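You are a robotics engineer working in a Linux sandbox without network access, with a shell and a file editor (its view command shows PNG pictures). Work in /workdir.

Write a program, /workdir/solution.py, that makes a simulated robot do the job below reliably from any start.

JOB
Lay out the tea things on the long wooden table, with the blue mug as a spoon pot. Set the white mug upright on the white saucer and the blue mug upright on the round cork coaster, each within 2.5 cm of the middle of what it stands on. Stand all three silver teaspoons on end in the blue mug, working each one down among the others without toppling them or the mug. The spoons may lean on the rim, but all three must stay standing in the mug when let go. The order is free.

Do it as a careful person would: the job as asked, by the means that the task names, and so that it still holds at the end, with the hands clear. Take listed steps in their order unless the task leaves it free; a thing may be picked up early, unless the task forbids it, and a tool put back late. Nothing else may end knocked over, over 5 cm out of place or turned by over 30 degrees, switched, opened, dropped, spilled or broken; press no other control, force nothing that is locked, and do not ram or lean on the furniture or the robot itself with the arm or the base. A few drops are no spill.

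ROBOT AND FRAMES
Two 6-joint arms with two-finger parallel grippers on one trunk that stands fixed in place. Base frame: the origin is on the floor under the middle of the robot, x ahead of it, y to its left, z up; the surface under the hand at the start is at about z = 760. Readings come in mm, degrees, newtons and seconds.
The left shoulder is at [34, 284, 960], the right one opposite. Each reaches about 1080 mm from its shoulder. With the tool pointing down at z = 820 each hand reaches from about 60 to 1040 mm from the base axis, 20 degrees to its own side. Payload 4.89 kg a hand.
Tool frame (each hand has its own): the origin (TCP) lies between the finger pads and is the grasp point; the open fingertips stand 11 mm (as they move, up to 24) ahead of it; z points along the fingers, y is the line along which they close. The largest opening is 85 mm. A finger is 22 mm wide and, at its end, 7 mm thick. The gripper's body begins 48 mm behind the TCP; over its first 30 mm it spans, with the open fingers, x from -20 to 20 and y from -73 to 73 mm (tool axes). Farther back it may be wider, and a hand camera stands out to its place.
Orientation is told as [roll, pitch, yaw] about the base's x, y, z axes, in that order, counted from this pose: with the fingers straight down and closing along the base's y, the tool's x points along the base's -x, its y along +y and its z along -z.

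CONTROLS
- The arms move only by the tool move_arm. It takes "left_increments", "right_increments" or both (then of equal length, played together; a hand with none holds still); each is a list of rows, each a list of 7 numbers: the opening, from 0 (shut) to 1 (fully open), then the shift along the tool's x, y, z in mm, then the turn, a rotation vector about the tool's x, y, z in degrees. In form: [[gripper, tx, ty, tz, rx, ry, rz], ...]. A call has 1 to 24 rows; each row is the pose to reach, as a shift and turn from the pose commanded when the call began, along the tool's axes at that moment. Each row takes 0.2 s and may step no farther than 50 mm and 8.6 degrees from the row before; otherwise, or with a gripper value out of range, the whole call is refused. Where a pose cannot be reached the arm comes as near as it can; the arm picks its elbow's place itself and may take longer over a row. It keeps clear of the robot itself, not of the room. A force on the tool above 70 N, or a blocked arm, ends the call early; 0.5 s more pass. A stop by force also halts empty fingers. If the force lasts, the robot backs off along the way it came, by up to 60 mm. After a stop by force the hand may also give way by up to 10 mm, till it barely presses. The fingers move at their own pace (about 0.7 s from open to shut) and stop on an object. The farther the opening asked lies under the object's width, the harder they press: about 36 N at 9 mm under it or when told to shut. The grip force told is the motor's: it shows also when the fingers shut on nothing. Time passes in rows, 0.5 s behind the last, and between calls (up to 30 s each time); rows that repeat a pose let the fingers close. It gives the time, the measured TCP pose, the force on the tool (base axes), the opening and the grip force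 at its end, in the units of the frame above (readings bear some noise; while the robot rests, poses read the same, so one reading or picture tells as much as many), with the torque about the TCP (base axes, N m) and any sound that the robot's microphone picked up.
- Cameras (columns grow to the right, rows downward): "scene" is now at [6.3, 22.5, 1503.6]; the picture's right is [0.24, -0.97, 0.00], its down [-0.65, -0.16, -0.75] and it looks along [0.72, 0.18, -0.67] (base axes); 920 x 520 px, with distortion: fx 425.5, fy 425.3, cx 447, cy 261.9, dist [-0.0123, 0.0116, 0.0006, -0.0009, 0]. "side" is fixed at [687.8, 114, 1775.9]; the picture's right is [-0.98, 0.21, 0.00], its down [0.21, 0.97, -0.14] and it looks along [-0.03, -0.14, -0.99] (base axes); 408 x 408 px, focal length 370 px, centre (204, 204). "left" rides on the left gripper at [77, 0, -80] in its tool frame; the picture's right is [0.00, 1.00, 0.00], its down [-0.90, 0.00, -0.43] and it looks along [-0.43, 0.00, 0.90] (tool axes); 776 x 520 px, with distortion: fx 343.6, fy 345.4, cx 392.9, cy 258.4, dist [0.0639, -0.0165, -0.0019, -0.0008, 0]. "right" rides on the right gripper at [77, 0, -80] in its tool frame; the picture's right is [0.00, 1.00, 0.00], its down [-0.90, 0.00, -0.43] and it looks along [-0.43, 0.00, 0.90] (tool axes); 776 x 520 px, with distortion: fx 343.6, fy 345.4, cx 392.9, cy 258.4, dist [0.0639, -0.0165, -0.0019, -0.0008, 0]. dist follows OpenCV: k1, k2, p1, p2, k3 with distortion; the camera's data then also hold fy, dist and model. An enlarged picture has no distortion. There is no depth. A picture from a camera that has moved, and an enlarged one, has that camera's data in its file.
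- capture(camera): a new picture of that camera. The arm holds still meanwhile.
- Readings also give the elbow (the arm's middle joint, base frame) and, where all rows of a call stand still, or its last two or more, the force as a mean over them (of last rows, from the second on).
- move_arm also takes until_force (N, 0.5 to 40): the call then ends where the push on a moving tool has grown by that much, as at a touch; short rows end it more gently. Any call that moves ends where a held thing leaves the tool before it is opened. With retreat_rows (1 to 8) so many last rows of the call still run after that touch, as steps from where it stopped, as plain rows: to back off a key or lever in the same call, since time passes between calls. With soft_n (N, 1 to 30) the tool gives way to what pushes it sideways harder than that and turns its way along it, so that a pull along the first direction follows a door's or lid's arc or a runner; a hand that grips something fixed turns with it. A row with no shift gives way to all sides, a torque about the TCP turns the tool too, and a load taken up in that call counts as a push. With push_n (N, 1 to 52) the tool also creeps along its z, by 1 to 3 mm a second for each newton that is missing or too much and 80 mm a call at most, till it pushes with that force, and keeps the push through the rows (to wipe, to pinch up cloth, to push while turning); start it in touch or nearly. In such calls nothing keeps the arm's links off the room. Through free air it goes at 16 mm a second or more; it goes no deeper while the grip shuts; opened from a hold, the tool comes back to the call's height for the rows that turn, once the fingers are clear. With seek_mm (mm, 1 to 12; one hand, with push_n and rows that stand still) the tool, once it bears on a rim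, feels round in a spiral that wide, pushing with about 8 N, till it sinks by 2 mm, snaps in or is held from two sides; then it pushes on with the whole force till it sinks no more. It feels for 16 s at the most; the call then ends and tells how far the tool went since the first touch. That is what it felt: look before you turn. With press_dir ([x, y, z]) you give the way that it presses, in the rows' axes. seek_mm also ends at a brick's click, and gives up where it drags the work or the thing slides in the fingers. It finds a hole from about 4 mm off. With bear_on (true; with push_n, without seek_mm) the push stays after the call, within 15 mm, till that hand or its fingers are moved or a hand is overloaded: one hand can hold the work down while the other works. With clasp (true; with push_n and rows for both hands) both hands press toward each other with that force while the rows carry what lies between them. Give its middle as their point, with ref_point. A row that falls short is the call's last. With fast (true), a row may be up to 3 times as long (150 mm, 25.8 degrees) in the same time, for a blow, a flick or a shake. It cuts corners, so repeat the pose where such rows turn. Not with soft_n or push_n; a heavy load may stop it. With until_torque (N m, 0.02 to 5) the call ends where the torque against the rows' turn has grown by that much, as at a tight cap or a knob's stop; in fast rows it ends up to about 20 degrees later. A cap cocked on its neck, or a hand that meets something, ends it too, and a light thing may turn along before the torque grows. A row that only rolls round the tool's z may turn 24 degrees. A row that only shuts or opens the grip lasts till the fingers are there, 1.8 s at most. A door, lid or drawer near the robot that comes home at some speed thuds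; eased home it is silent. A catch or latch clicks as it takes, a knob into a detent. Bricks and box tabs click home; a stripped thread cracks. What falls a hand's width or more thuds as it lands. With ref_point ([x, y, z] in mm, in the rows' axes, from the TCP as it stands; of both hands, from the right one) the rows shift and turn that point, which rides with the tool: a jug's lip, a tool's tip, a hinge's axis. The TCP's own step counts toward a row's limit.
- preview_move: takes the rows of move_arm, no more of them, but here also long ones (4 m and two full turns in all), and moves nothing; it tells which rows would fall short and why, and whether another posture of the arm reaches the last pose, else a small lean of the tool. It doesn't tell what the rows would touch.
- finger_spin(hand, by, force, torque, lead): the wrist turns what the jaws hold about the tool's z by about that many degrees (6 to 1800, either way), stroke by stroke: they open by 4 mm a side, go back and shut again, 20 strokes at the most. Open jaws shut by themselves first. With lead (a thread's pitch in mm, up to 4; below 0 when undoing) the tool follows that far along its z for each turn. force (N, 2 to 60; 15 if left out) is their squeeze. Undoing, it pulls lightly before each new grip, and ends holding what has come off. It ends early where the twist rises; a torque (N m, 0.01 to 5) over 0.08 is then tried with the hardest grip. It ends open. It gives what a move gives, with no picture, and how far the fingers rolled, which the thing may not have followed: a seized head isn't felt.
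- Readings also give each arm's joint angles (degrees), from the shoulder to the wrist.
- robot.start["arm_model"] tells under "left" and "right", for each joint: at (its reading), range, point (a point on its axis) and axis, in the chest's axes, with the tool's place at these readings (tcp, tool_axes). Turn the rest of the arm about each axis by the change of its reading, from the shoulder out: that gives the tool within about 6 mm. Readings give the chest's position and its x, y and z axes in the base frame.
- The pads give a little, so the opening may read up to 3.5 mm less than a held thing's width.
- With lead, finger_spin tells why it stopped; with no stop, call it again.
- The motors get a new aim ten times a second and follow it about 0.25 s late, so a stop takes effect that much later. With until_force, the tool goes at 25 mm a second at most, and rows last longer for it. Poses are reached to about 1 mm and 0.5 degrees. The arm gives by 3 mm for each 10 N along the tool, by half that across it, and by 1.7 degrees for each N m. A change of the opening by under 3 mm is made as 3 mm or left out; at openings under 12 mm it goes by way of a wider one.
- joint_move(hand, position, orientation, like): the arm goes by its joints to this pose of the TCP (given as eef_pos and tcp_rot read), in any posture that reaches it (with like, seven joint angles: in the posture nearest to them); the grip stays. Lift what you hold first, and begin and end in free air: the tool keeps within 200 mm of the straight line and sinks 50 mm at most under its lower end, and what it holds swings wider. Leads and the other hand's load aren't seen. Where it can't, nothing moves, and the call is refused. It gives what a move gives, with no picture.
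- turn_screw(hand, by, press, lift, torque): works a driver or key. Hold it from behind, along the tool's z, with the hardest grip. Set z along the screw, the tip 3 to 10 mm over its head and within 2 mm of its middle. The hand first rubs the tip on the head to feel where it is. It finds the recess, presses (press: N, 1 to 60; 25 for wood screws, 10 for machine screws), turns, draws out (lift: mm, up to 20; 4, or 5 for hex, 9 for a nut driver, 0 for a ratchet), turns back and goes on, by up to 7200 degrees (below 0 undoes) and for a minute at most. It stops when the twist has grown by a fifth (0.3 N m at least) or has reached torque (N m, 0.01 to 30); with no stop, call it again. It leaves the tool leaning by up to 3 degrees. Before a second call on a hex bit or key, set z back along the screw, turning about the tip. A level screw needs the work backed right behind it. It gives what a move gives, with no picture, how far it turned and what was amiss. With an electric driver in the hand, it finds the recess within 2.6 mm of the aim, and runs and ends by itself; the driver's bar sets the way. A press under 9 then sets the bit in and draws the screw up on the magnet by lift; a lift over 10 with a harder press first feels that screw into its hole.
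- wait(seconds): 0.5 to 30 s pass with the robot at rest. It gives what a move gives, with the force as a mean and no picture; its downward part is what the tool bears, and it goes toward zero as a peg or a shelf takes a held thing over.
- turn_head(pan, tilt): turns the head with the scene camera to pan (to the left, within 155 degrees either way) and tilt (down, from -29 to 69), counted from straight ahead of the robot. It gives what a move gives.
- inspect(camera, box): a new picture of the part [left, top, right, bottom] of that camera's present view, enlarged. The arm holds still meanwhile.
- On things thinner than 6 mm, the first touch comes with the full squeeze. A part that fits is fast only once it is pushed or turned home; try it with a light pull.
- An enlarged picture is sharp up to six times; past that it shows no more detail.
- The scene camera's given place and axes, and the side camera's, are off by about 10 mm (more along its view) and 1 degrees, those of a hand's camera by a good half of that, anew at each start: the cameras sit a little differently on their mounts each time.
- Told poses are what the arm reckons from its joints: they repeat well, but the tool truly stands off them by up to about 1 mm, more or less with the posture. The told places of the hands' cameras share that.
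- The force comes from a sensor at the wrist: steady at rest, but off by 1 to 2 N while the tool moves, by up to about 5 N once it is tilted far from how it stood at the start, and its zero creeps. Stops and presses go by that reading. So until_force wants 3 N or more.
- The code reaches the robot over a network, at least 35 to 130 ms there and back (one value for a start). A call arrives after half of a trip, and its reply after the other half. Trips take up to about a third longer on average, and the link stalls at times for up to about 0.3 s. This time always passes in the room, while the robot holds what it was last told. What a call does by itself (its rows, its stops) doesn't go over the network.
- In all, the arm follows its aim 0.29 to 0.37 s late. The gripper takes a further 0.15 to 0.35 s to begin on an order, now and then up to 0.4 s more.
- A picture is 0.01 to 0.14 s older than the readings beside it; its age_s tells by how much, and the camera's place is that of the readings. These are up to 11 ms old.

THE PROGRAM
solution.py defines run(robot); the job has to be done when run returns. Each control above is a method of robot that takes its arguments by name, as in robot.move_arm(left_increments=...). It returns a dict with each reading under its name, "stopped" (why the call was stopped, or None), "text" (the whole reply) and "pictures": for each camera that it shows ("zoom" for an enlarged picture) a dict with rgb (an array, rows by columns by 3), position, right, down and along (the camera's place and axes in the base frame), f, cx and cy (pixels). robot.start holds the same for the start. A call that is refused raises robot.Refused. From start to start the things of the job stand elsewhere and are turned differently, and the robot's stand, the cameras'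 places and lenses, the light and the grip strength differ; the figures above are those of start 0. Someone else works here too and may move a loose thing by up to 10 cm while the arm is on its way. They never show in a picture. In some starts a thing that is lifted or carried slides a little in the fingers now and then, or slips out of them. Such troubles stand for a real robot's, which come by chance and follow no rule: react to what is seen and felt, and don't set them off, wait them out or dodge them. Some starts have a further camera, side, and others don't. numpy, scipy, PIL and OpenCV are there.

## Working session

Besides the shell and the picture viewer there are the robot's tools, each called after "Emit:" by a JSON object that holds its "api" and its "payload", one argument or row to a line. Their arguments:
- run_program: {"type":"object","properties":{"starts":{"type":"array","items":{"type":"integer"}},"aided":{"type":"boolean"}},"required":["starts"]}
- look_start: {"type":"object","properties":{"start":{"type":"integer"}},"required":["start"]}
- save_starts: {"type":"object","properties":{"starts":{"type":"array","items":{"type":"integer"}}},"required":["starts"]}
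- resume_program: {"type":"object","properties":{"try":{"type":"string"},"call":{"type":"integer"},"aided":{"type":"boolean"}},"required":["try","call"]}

Start 0 reads:
clock: 0.0
left_eef_pos: [582.1, 184.2, 1009.8]
left_tcp_rot: [0.0, 0.0, 0.0]
left_force: [0.0, 0.0, 0.0]
left_wrist_torque: [0.0, 0.0, 0.0]
left_gripper_width: 85.3
left_grip_force: 0.2
left_joint angles: [10.8, 11.6, 0.0, 97.0, 108.6, 90.0, 10.7]
left_elbow: [142.9, 397.1, 1375.8]
right_eef_pos: [587.2, -202.0, 1061.9]
right_tcp_rot: [0.0, 0.0, 0.0]
right_force: [0.0, 0.0, 0.0]
right_wrist_torque: [0.0, 0.0, 0.0]
right_gripper_width: 85.3
right_grip_force: 0.0
right_joint angles: [8.9, 9.5, 0.0, 91.6, 101.1, 90.0, 8.9]
right_elbow: [128.0, -401.8, 1379.1]
chest position: [-0.1, 0.1, 959.9]
chest axes: [[1.0, -0.0002, 0.0], [0.0002, 1.0, 0.0], [0.0, 0.0, 1.0]]
head pan, tilt: [13.7, 41.8]
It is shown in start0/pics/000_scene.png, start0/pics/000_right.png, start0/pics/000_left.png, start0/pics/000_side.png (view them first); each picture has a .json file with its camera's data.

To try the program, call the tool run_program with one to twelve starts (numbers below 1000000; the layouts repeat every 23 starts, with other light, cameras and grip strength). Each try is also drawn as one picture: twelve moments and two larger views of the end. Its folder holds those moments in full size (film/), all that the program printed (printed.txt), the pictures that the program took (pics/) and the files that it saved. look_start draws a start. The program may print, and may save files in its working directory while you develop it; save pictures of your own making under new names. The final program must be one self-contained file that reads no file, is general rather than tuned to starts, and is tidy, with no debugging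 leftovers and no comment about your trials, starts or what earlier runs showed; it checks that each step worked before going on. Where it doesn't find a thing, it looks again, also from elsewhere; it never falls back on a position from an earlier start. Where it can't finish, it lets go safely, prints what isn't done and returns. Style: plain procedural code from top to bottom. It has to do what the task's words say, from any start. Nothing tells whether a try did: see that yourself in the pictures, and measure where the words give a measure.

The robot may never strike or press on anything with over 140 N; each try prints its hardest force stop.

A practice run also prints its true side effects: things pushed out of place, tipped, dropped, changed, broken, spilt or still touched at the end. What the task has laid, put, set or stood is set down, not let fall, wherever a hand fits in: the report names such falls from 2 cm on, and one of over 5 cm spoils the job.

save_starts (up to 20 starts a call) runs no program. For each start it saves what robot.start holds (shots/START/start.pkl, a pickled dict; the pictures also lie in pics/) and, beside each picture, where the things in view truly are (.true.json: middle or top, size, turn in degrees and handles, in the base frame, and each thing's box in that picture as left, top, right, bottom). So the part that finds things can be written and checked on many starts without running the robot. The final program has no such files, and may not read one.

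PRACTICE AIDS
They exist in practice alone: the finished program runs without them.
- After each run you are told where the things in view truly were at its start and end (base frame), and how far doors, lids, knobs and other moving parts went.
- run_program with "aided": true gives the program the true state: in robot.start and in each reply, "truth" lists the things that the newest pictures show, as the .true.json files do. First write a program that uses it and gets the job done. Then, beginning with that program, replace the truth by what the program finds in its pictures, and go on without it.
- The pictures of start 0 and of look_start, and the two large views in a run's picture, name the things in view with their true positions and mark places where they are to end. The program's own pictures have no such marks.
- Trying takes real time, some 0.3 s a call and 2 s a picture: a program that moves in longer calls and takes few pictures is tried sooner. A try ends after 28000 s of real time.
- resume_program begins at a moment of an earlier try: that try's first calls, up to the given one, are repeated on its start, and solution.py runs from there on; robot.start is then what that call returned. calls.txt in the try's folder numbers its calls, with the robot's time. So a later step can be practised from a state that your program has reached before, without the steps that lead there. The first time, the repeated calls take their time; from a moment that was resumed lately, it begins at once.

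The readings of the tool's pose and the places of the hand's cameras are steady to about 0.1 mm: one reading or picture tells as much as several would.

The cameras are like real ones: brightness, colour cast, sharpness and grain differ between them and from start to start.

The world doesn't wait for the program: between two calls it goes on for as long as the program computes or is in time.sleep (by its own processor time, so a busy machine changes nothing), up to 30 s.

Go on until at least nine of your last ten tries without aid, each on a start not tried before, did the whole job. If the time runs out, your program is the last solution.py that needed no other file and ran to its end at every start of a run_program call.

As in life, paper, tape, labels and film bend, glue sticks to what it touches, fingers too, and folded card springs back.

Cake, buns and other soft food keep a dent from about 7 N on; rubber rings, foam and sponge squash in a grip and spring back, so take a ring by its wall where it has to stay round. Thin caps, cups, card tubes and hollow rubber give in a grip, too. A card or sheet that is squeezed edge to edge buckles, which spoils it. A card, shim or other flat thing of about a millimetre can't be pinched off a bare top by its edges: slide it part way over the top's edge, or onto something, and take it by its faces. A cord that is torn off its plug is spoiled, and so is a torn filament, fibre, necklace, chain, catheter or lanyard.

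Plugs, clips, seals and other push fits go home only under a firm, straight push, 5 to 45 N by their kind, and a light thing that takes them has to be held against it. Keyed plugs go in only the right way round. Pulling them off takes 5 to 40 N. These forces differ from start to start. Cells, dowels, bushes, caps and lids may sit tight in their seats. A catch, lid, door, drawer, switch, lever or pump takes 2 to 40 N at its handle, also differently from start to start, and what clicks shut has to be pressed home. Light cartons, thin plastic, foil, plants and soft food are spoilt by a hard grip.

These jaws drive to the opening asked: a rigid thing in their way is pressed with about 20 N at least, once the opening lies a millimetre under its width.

```bash
cd /workdir; ls -laR . | head -50; cat start0/pics/*.json; nproc; free -g; python3 -c "import cv2, scipy, numpy, sys; print(cv2.__version__, scipy.__version__, numpy.__version__, sys.version)"; pip list 2>/dev/null
```

```text
.:
total 16
drwxr-xr-x  4 agent agent 4096 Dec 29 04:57 .
drwxr-xr-x 22 root  root  4096 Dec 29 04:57 ..
drwxr-xr-x  2 agent agent 4096 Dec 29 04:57 pics
drwxr-xr-x  3 agent agent 4096 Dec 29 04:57 start0

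./pics:
total 8
drwxr-xr-x 2 agent agent 4096 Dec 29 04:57 .
drwxr-xr-x 4 agent agent 4096 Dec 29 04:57 ..

./start0:
total 12
drwxr-xr-x 3 agent agent 4096 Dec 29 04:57 .
drwxr-xr-x 4 agent agent 4096 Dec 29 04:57 ..
drwxr-xr-x 2 agent agent 4096 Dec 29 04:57 pics

./start0/pics:
total 1840
drwxr-xr-x 2 agent agent   4096 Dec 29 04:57 .
drwxr-xr-x 3 agent agent   4096 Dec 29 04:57 ..
-rw-r--r-- 1 agent agent    270 Jan  1  1970 000_left.json
-rw-r--r-- 1 agent agent 461553 Jan  1  1970 000_left.png
-rw-r--r-- 1 agent agent    275 Jan  1  1970 000_right.json
-rw-r--r-- 1 agent agent 484357 Jan  1  1970 000_right.png
-rw-r--r-- 1 agent agent    272 Jan  1  1970 000_scene.json
-rw-r--r-- 1 agent agent 644369 Jan  1  1970 000_scene.png
-rw-r--r-- 1 agent agent    194 Jan  1  1970 000_side.json
-rw-r--r-- 1 agent agent 258426 Jan  1  1970 000_side.png
{"position": [505.6, 185.6, 1089.7], "right": [-0.0007, 1.0, -0.0008], "down": [0.9028, 0.0009, 0.43], "along": [0.43, -0.0005, -0.9028], "f": 343.6, "cx": 392.9, "cy": 258.4, "fy": 345.4, "dist": [0.0639, -0.0165, -0.0019, -0.0008, 0], "model": "radial", "age_s": 0.05}{"position": [510.7, -202.2, 1141.9], "right": [-0.0014, 1.0, -0.0004], "down": [0.9028, 0.0015, 0.4301], "along": [0.4301, 0.0002, -0.9028], "f": 343.6, "cx": 392.9, "cy": 258.4, "fy": 345.4, "dist": [0.0639, -0.0165, -0.0019, -0.0008, 0], "model": "radial", "age_s": 0.026}{"position": [6.3, 22.5, 1503.6], "right": [0.2368, -0.9715, 0.0], "down": [-0.6476, -0.1579, -0.7455], "along": [0.7243, 0.1766, -0.6665], "f": 425.5, "cx": 447.0, "cy": 261.9, "fy": 425.3, "dist": [-0.0123, 0.0116, 0.0006, -0.0009, 0], "model": "radial", "age_s": 0.026}{"position": [687.8, 114.0, 1775.9], "right": [-0.9776, 0.2103, 0.0], "down": [0.2082, 0.968, -0.1402], "along": [-0.0295, -0.137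, -0.9901], "f": 369.7, "cx": 204.0, "cy": 204.0, "age_s": 0.095}2
               total        used        free      shared  buff/cache   available
Mem:               3           0           3           0           0           3
Swap:              0           0           0
4.12.0 1.16.1 2.3.5 3.13.15 (main, Aug  5 2026, 12:25:43) [GCC 15.3.0]
```

View /workdir/start0/pics/000_scene.png

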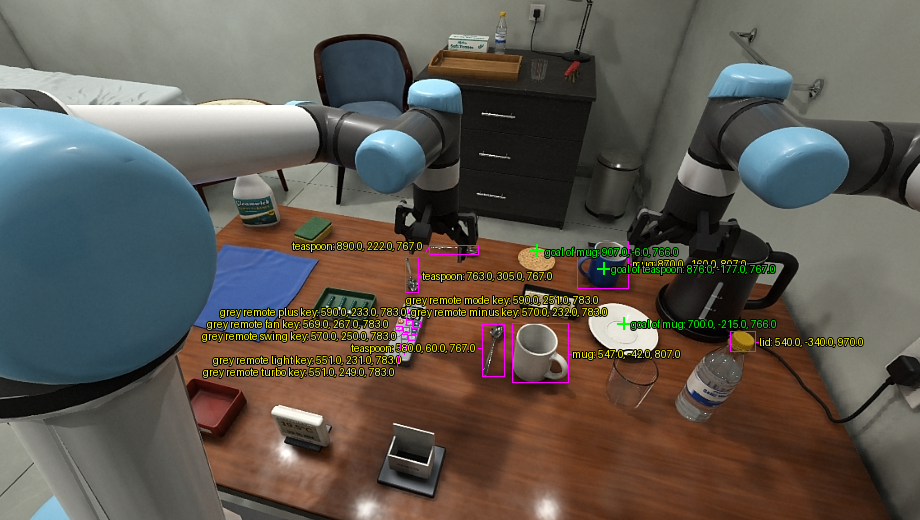

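View /workdir/start0/pics/000_right.png

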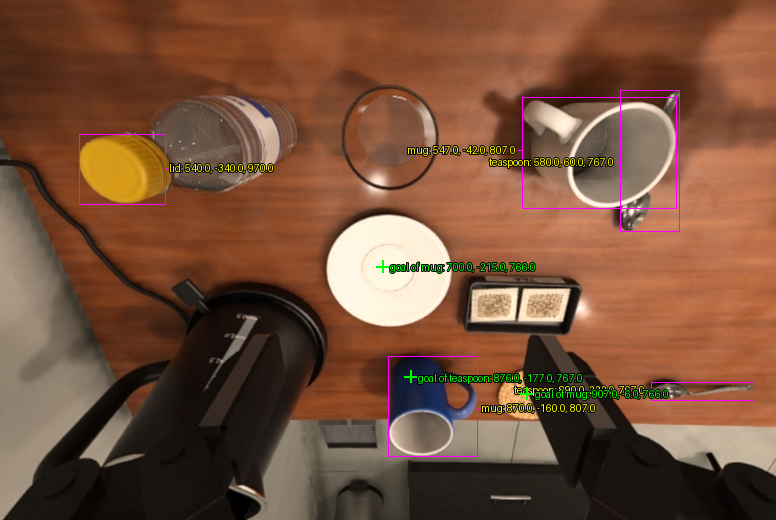

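View /workdir/start0/pics/000_left.png

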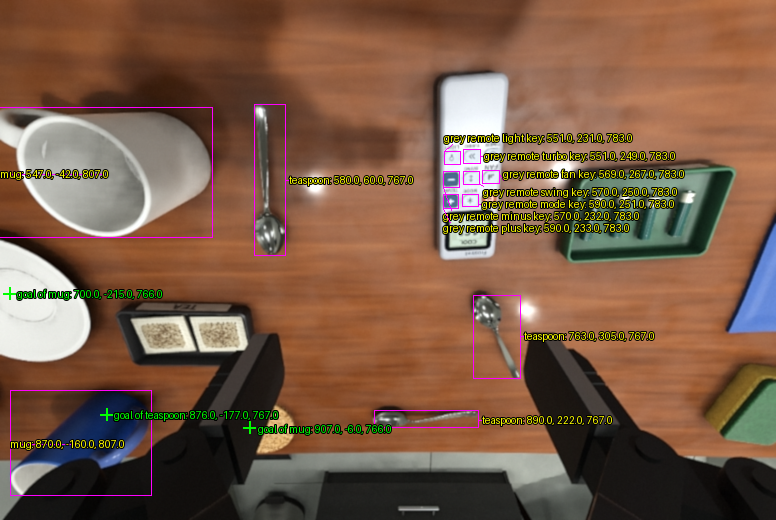

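View /workdir/start0/pics/000_side.png

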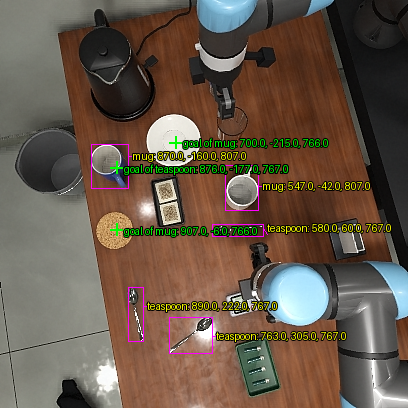

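Emit:
{"api": "save_starts", "payload": {
  "starts": [0,1,2,3,4,5,6,7,8,9,10,11,12,13,14,15,16,17,18,19]
}}

```text
shots/0: start.pkl, pics/000_scene.true.json, pics/000_right.true.json, pics/000_left.true.json, pics/000_side.true.json
shots/1: start.pkl, pics/000_scene.true.json, pics/000_right.true.json, pics/000_left.true.json, pics/000_side.true.json
shots/2: start.pkl, pics/000_scene.true.json, pics/000_right.true.json, pics/000_left.true.json, pics/000_side.true.json
shots/3: start.pkl, pics/000_scene.true.json, pics/000_right.true.json, pics/000_left.true.json, pics/000_side.true.json
shots/4: start.pkl, pics/000_scene.true.json, pics/000_right.true.json, pics/000_left.true.json, pics/000_side.true.json
shots/5: start.pkl, pics/000_scene.true.json, pics/000_right.true.json, pics/000_left.true.json, pics/000_side.true.json
shots/6: start.pkl, pics/000_scene.true.json, pics/000_right.true.json, pics/000_left.true.json, pics/000_side.true.json
shots/7: start.pkl, pics/000_scene.true.json, pics/000_right.true.json, pics/000_left.true.json, pics/000_side.true.json
shots/8: start.pkl, pics/000_scene.true.json, pics/000_right.true.json, pics/000_left.true.json, pics/000_side.true.json
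shots/9: start.pkl, pics/000_scene.true.json, pics/000_right.true.json, pics/000_left.true.json, pics/000_side.true.json
shots/10: start.pkl, pics/000_scene.true.json, pics/000_right.true.json, pics/000_left.true.json, pics/000_side.true.json
shots/11: start.pkl, pics/000_scene.true.json, pics/000_right.true.json, pics/000_left.true.json, pics/000_side.true.json
shots/12: start.pkl, pics/000_scene.true.json, pics/000_right.true.json, pics/000_left.true.json, pics/000_side.true.json
shots/13: start.pkl, pics/000_scene.true.json, pics/000_right.true.json, pics/000_left.true.json, pics/000_side.true.json
shots/14: start.pkl, pics/000_scene.true.json, pics/000_right.true.json, pics/000_left.true.json, pics/000_side.true.json
shots/15: start.pkl, pics/000_scene.true.json, pics/000_right.true.json, pics/000_left.true.json, pics/000_side.true.json
shots/16: start.pkl, pics/000_scene.true.json, pics/000_right.true.json, pics/000_left.true.json, pics/000_side.true.json
shots/17: start.pkl, pics/000_scene.true.json, pics/000_right.true.json, pics/000_left.true.json, pics/000_side.true.json
shots/18: start.pkl, pics/000_scene.true.json, pics/000_right.true.json, pics/000_left.true.json, pics/000_side.true.json
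shots/19: start.pkl, pics/000_scene.true.json, pics/000_right.true.json, pics/000_left.true.json, pics/000_side.true.json
```

Emit:
{"api": "save_starts", "payload": {
  "starts": [20,21,22,23,24,25,26,27,28,29,30,31,32,33,34,35,36,37,38,39]
}}

```text
shots/20: start.pkl, pics/000_scene.true.json, pics/000_right.true.json, pics/000_left.true.json, pics/000_side.true.json
shots/21: start.pkl, pics/000_scene.true.json, pics/000_right.true.json, pics/000_left.true.json, pics/000_side.true.json
shots/22: start.pkl, pics/000_scene.true.json, pics/000_right.true.json, pics/000_left.true.json, pics/000_side.true.json
shots/23: start.pkl, pics/000_scene.true.json, pics/000_right.true.json, pics/000_left.true.json, pics/000_side.true.json
shots/24: start.pkl, pics/000_scene.true.json, pics/000_right.true.json, pics/000_left.true.json, pics/000_side.true.json
shots/25: start.pkl, pics/000_scene.true.json, pics/000_right.true.json, pics/000_left.true.json, pics/000_side.true.json
shots/26: start.pkl, pics/000_scene.true.json, pics/000_right.true.json, pics/000_left.true.json, pics/000_side.true.json
shots/27: start.pkl, pics/000_scene.true.json, pics/000_right.true.json, pics/000_left.true.json, pics/000_side.true.json
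shots/28: start.pkl, pics/000_scene.true.json, pics/000_right.true.json, pics/000_left.true.json, pics/000_side.true.json
shots/29: start.pkl, pics/000_scene.true.json, pics/000_right.true.json, pics/000_left.true.json, pics/000_side.true.json
shots/30: start.pkl, pics/000_scene.true.json, pics/000_right.true.json, pics/000_left.true.json, pics/000_side.true.json
shots/31: start.pkl, pics/000_scene.true.json, pics/000_right.true.json, pics/000_left.true.json, pics/000_side.true.json
shots/32: start.pkl, pics/000_scene.true.json, pics/000_right.true.json, pics/000_left.true.json, pics/000_side.true.json
shots/33: start.pkl, pics/000_scene.true.json, pics/000_right.true.json, pics/000_left.true.json, pics/000_side.true.json
shots/34: start.pkl, pics/000_scene.true.json, pics/000_right.true.json, pics/000_left.true.json, pics/000_side.true.json
shots/35: start.pkl, pics/000_scene.true.json, pics/000_right.true.json, pics/000_left.true.json, pics/000_side.true.json
shots/36: start.pkl, pics/000_scene.true.json, pics/000_right.true.json, pics/000_left.true.json, pics/000_side.true.json
shots/37: start.pkl, pics/000_scene.true.json, pics/000_right.true.json, pics/000_left.true.json, pics/000_side.true.json
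shots/38: start.pkl, pics/000_scene.true.json, pics/000_right.true.json, pics/000_left.true.json, pics/000_side.true.json
shots/39: start.pkl, pics/000_scene.true.json, pics/000_right.true.json, pics/000_left.true.json, pics/000_side.true.json
```

```bash
cd /workdir; ls shots/0 shots/0/pics; cat shots/0/pics/000_side.true.json; echo; python3 -c "
import pickle
d=pickle.load(open('shots/0/start.pkl','rb'))
for k,v in d.items():
    if k=='pictures':
        for c,p in v.items(): print(c,{a:(b if a!='rgb' else b.shape) for a,b in p.items()})
    else: print(k,':',v)
"
```

```text
shots/0:
pics
start.pkl

shots/0/pics:
000_left.json
000_left.png
000_left.true.json
000_right.json
000_right.png
000_right.true.json
000_scene.json
000_scene.png
000_scene.true.json
000_side.json
000_side.png
000_side.true.json
{"time_s": 0.0, "things": [{"name": "mug", "centre": [547.0, -42.0, 807.0], "size": [116.0, 78.0, 95.0], "yaw": -120.0, "tilt": 0, "foot_top_z": [760.0, 855.0], "handles": [[520.0, -88.0, 815.0]], "box": [225, 165, 258, 210]}, {"name": "saucer", "top": [700.0, -215.0, 766.0], "size": [70.0, 70.0], "yaw": -90.0}, {"name": "mug", "centre": [870.0, -160.0, 807.0], "size": [116.0, 78.0, 95.0], "yaw": 110.0, "tilt": 0, "foot_top_z": [760.0, 855.0], "handles": [[852.0, -110.0, 815.0]], "box": [91, 144, 128, 188]}, {"name": "coaster", "top": [907.0, -6.0, 766.0], "size": [80.0, 80.0], "yaw": -70.0}, {"name": "teaspoon", "centre": [890.0, 222.0, 767.0], "size": [140.0, 29.0, 14.0], "yaw": -90.0, "tilt": 0, "foot_top_z": [760.0, 774.0], "handles": [[890.0, 241.0, 767.0]], "box": [128, 287, 143, 341]}, {"name": "mug", "top": [876.0, -177.0, 767.0], "size": [51.0, 51.0], "yaw": 110.0}, {"name": "teaspoon", "centre": [580.0, 60.0, 767.0], "size": [140.0, 29.0, 14.0], "yaw": -4.0, "tilt":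 0, "foot_top_z": [760.0, 774.0], "handles": [[561.0, 61.0, 767.0]], "box": [212, 224, 263, 236]}, {"name": "teaspoon", "centre": [763.0, 305.0, 767.0], "size": [140.0, 29.0, 14.0], "yaw": -155.0, "tilt": 0, "foot_top_z": [760.0, 774.0], "handles": [[781.0, 313.0, 767.0]], "box": [169, 317, 212, 353]}, {"name": "lid", "centre": [540.0, -340.0, 970.0], "size": [32.0, 32.0, 13.0], "yaw": -80.0, "tilt": 0, "foot_top_z": [963.0, 976.0]}, {"name": "grey remote minus key", "centre": [570.0, 232.0, 783.0], "handles": [[570.0, 232.0, 784.0]], "moves": "slides", "axis": [0.0, 0.0, -1.0], "now": -0.0, "shut_open": [0.0, 1.0]}, {"name": "grey remote plus key", "centre": [590.0, 233.0, 783.0], "handles": [[590.0, 233.0, 784.0]], "moves": "slides", "axis": [0.0, 0.0, -1.0], "now": -0.0, "shut_open": [0.0, 1.0]}, {"name": "grey remote light key", "centre": [551.0, 231.0, 783.0], "handles": [[551.0, 231.0, 784.0]], "moves": "slides", "axis": [0.0, 0.0, -1.0], "now": -0.0, "shut_open": [0.0, 1.0]}, {"name": "grey remote swing key", "centre": [570.0, 250.0, 783.0], "handles": [[570.0, 250.0, 784.0]], "moves": "slides", "axis": [0.0, 0.0, -1.0], "now": -0.0, "shut_open": [0.0, 1.0]}, {"name": "grey remote mode key", "centre": [590.0, 251.0, 783.0], "handles": [[590.0, 251.0, 784.0]], "moves": "slides", "axis": [0.0, 0.0, -1.0], "now": -0.0, "shut_open": [0.0, 1.0]}, {"name": "grey remote turbo key", "centre": [551.0, 249.0, 783.0], "handles": [[551.0, 249.0, 784.0]], "moves": "slides", "axis": [0.0, 0.0, -1.0], "now": -0.0, "shut_open": [0.0, 1.0]}, {"name": "grey remote fan key", "centre": [569.0, 267.0, 783.0], "handles": [[569.0, 267.0, 784.0]], "moves": "slides", "axis": [0.0, 0.0, -1.0], "now": -0.0, "shut_open": [0.0, 1.0]}]}
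stopped : None
text : clock: 0.0
left_eef_pos: [582.1, 184.2, 1009.8]
left_tcp_rot: [0.0, 0.0, 0.0]
left_force: [0.0, 0.0, 0.0]
left_wrist_torque: [0.0, 0.0, 0.0]
left_gripper_width: 85.3
left_grip_force: 0.2
left_joint angles: [10.8, 11.6, 0.0, 97.0, 108.6, 90.0, 10.7]
left_elbow: [142.9, 397.1, 1375.8]
right_eef_pos: [587.2, -202.0, 1061.9]
right_tcp_rot: [0.0, 0.0, 0.0]
right_force: [0.0, 0.0, 0.0]
right_wrist_torque: [0.0, 0.0, 0.0]
right_gripper_width: 85.3
right_grip_force: 0.0
right_joint angles: [8.9, 9.5, 0.0, 91.6, 101.1, 90.0, 8.9]
right_elbow: [128.0, -401.8, 1379.1]
chest position: [-0.1, 0.1, 959.9]
chest axes: [[1.0, -0.0002, 0.0], [0.0002, 1.0, 0.0], [0.0, 0.0, 1.0]]
head pan, tilt: [13.7, 41.8]
clock : 0.0
left_eef_pos : [582.1, 184.2, 1009.8]
left_tcp_rot : [0.0, 0.0, 0.0]
left_force : [0.0, 0.0, 0.0]
left_wrist_torque : [0.0, 0.0, 0.0]
left_gripper_width : 85.3
left_grip_force : 0.2
left_joint angles : [10.8, 11.6, 0.0, 97.0, 108.6, 90.0, 10.7]
left_elbow : [142.9, 397.1, 1375.8]
right_eef_pos : [587.2, -202.0, 1061.9]
right_tcp_rot : [0.0, 0.0, 0.0]
right_force : [0.0, 0.0, 0.0]
right_wrist_torque : [0.0, 0.0, 0.0]
right_gripper_width : 85.3
right_grip_force : 0.0
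right_joint angles : [8.9, 9.5, 0.0, 91.6, 101.1, 90.0, 8.9]
right_elbow : [128.0, -401.8, 1379.1]
chest position : [-0.1, 0.1, 959.9]
chest axes : [[1.0, -0.0002, 0.0], [0.0002, 1.0, 0.0], [0.0, 0.0, 1.0]]
head pan, tilt : [13.7, 41.8]
scene {'position': array([   6.3,   22.5, 1503.6]), 'right': array([ 0.2368, -0.9715,  0.    ]), 'down': array([-0.6476, -0.1579, -0.7455]), 'along': array([ 0.7243,  0.1766, -0.6665]), 'f': 425.5, 'cx': 447.0, 'cy': 261.9, 'fy': 425.3, 'dist': array([-0.0123,  0.0116,  0.0006, -0.0009,  0.    ]), 'model': 'radial', 'age_s': 0.026, 'rgb': (520, 920, 3)}
right {'position': array([ 510.7, -202.2, 1141.9]), 'right': array([-1.4e-03,  1.0e+00, -4.0e-04]), 'down': array([0.9028, 0.0015, 0.4301]), 'along': array([ 4.301e-01,  2.000e-04, -9.028e-01]), 'f': 343.6, 'cx': 392.9, 'cy': 258.4, 'fy': 345.4, 'dist': array([ 0.0639, -0.0165, -0.0019, -0.0008,  0.    ]), 'model': 'radial', 'age_s': 0.026, 'rgb': (520, 776, 3)}
left {'position': array([ 505.6,  185.6, 1089.7]), 'right': array([-7.e-04,  1.e+00, -8.e-04]), 'down': array([9.028e-01, 9.000e-04, 4.300e-01]), 'along': array([ 4.300e-01, -5.000e-04, -9.028e-01]), 'f': 343.6, 'cx': 392.9, 'cy': 258.4, 'fy': 345.4, 'dist': array([ 0.0639, -0.0165, -0.0019, -0.0008,  0.    ]), 'model': 'radial', 'age_s': 0.05, 'rgb': (520, 776, 3)}
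side {'position': array([ 687.8,  114. , 1775.9]), 'right': array([-0.9776,  0.2103,  0.    ]), 'down': array([ 0.2082,  0.968 , -0.1402]), 'along': array([-0.0295, -0.137 , -0.9901]), 'f': 369.7, 'cx': 204.0, 'cy': 204.0, 'age_s': 0.095, 'rgb': (408, 408, 3)}
arm_model : {'left': {'at': [10.78, 11.57, 0.0, 96.97, 108.56, 90.0, 10.74], 'range': [[-170.0, 170.0], [-95.0, 112.0], [0.0, 0.0], [2.0, 164.0], [-66.0, 273.0], [-170.0, 170.0], [-175.0, 175.0]], 'point': [[60.0, 420.0, 0.0], [34.2, 284.4, 0.0], [34.2, 284.4, 0.0], [142.4, 397.2, 416.4], [507.5, 327.7, 291.8], [483.8, 202.9, 291.8], [582.1, 184.2, 191.8]], 'axis': [[0.0, 0.0, -1.0], [0.187, 0.9824, 0.0], [0.0, 0.0, 0.0], [0.187, 0.9824, 0.0], [-0.187, -0.9824, 0.0], [0.9824, -0.187, 0.0004], [-0.0004, 0.0001, 1.0]], 'slides': [False, False, False, False, False, False, False], 'tcp': [582.1, 184.2, 49.8], 'tool_axes': [[-1.0, 0.0006, -0.0004], [0.0006, 1.0, -0.0001], [0.0004, -0.0001, -1.0]]}, 'right': {'at': [8.89, 9.46, 0.0, 91.62, 101.09, 90.0, 8.89], 'range': [[-170.0, 170.0], [-95.0, 112.0], [0.0, 0.0], [2.0, 164.0], [-66.0, 273.0], [-170.0, 170.0], [-175.0, 175.0]], 'point': [[60.0, -420.0, 0.0], [38.7, -283.7, 0.0], [38.7, -283.7, 0.0], [128.0, -402.3, 419.2], [508.0, -342.9, 343.9], [488.4, -217.4, 343.9], [587.2, -201.9, 243.9]], 'axis': [[0.0, 0.0, 1.0], [-0.1545, 0.988, 0.0], [0.0, 0.0, 0.0], [-0.1545, 0.988, 0.0], [0.1545, -0.988, 0.0], [-0.988, -0.1545, -0.0002], [0.0002, 0.0001, -1.0]], 'slides': [False, False, False, False, False, False, False], 'tcp': [587.3, -201.9, 101.9], 'tool_axes': [[-1.0, 0.0001, -0.0002], [0.0001, 1.0, 0.0001], [0.0002, 0.0001, -1.0]]}}
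```

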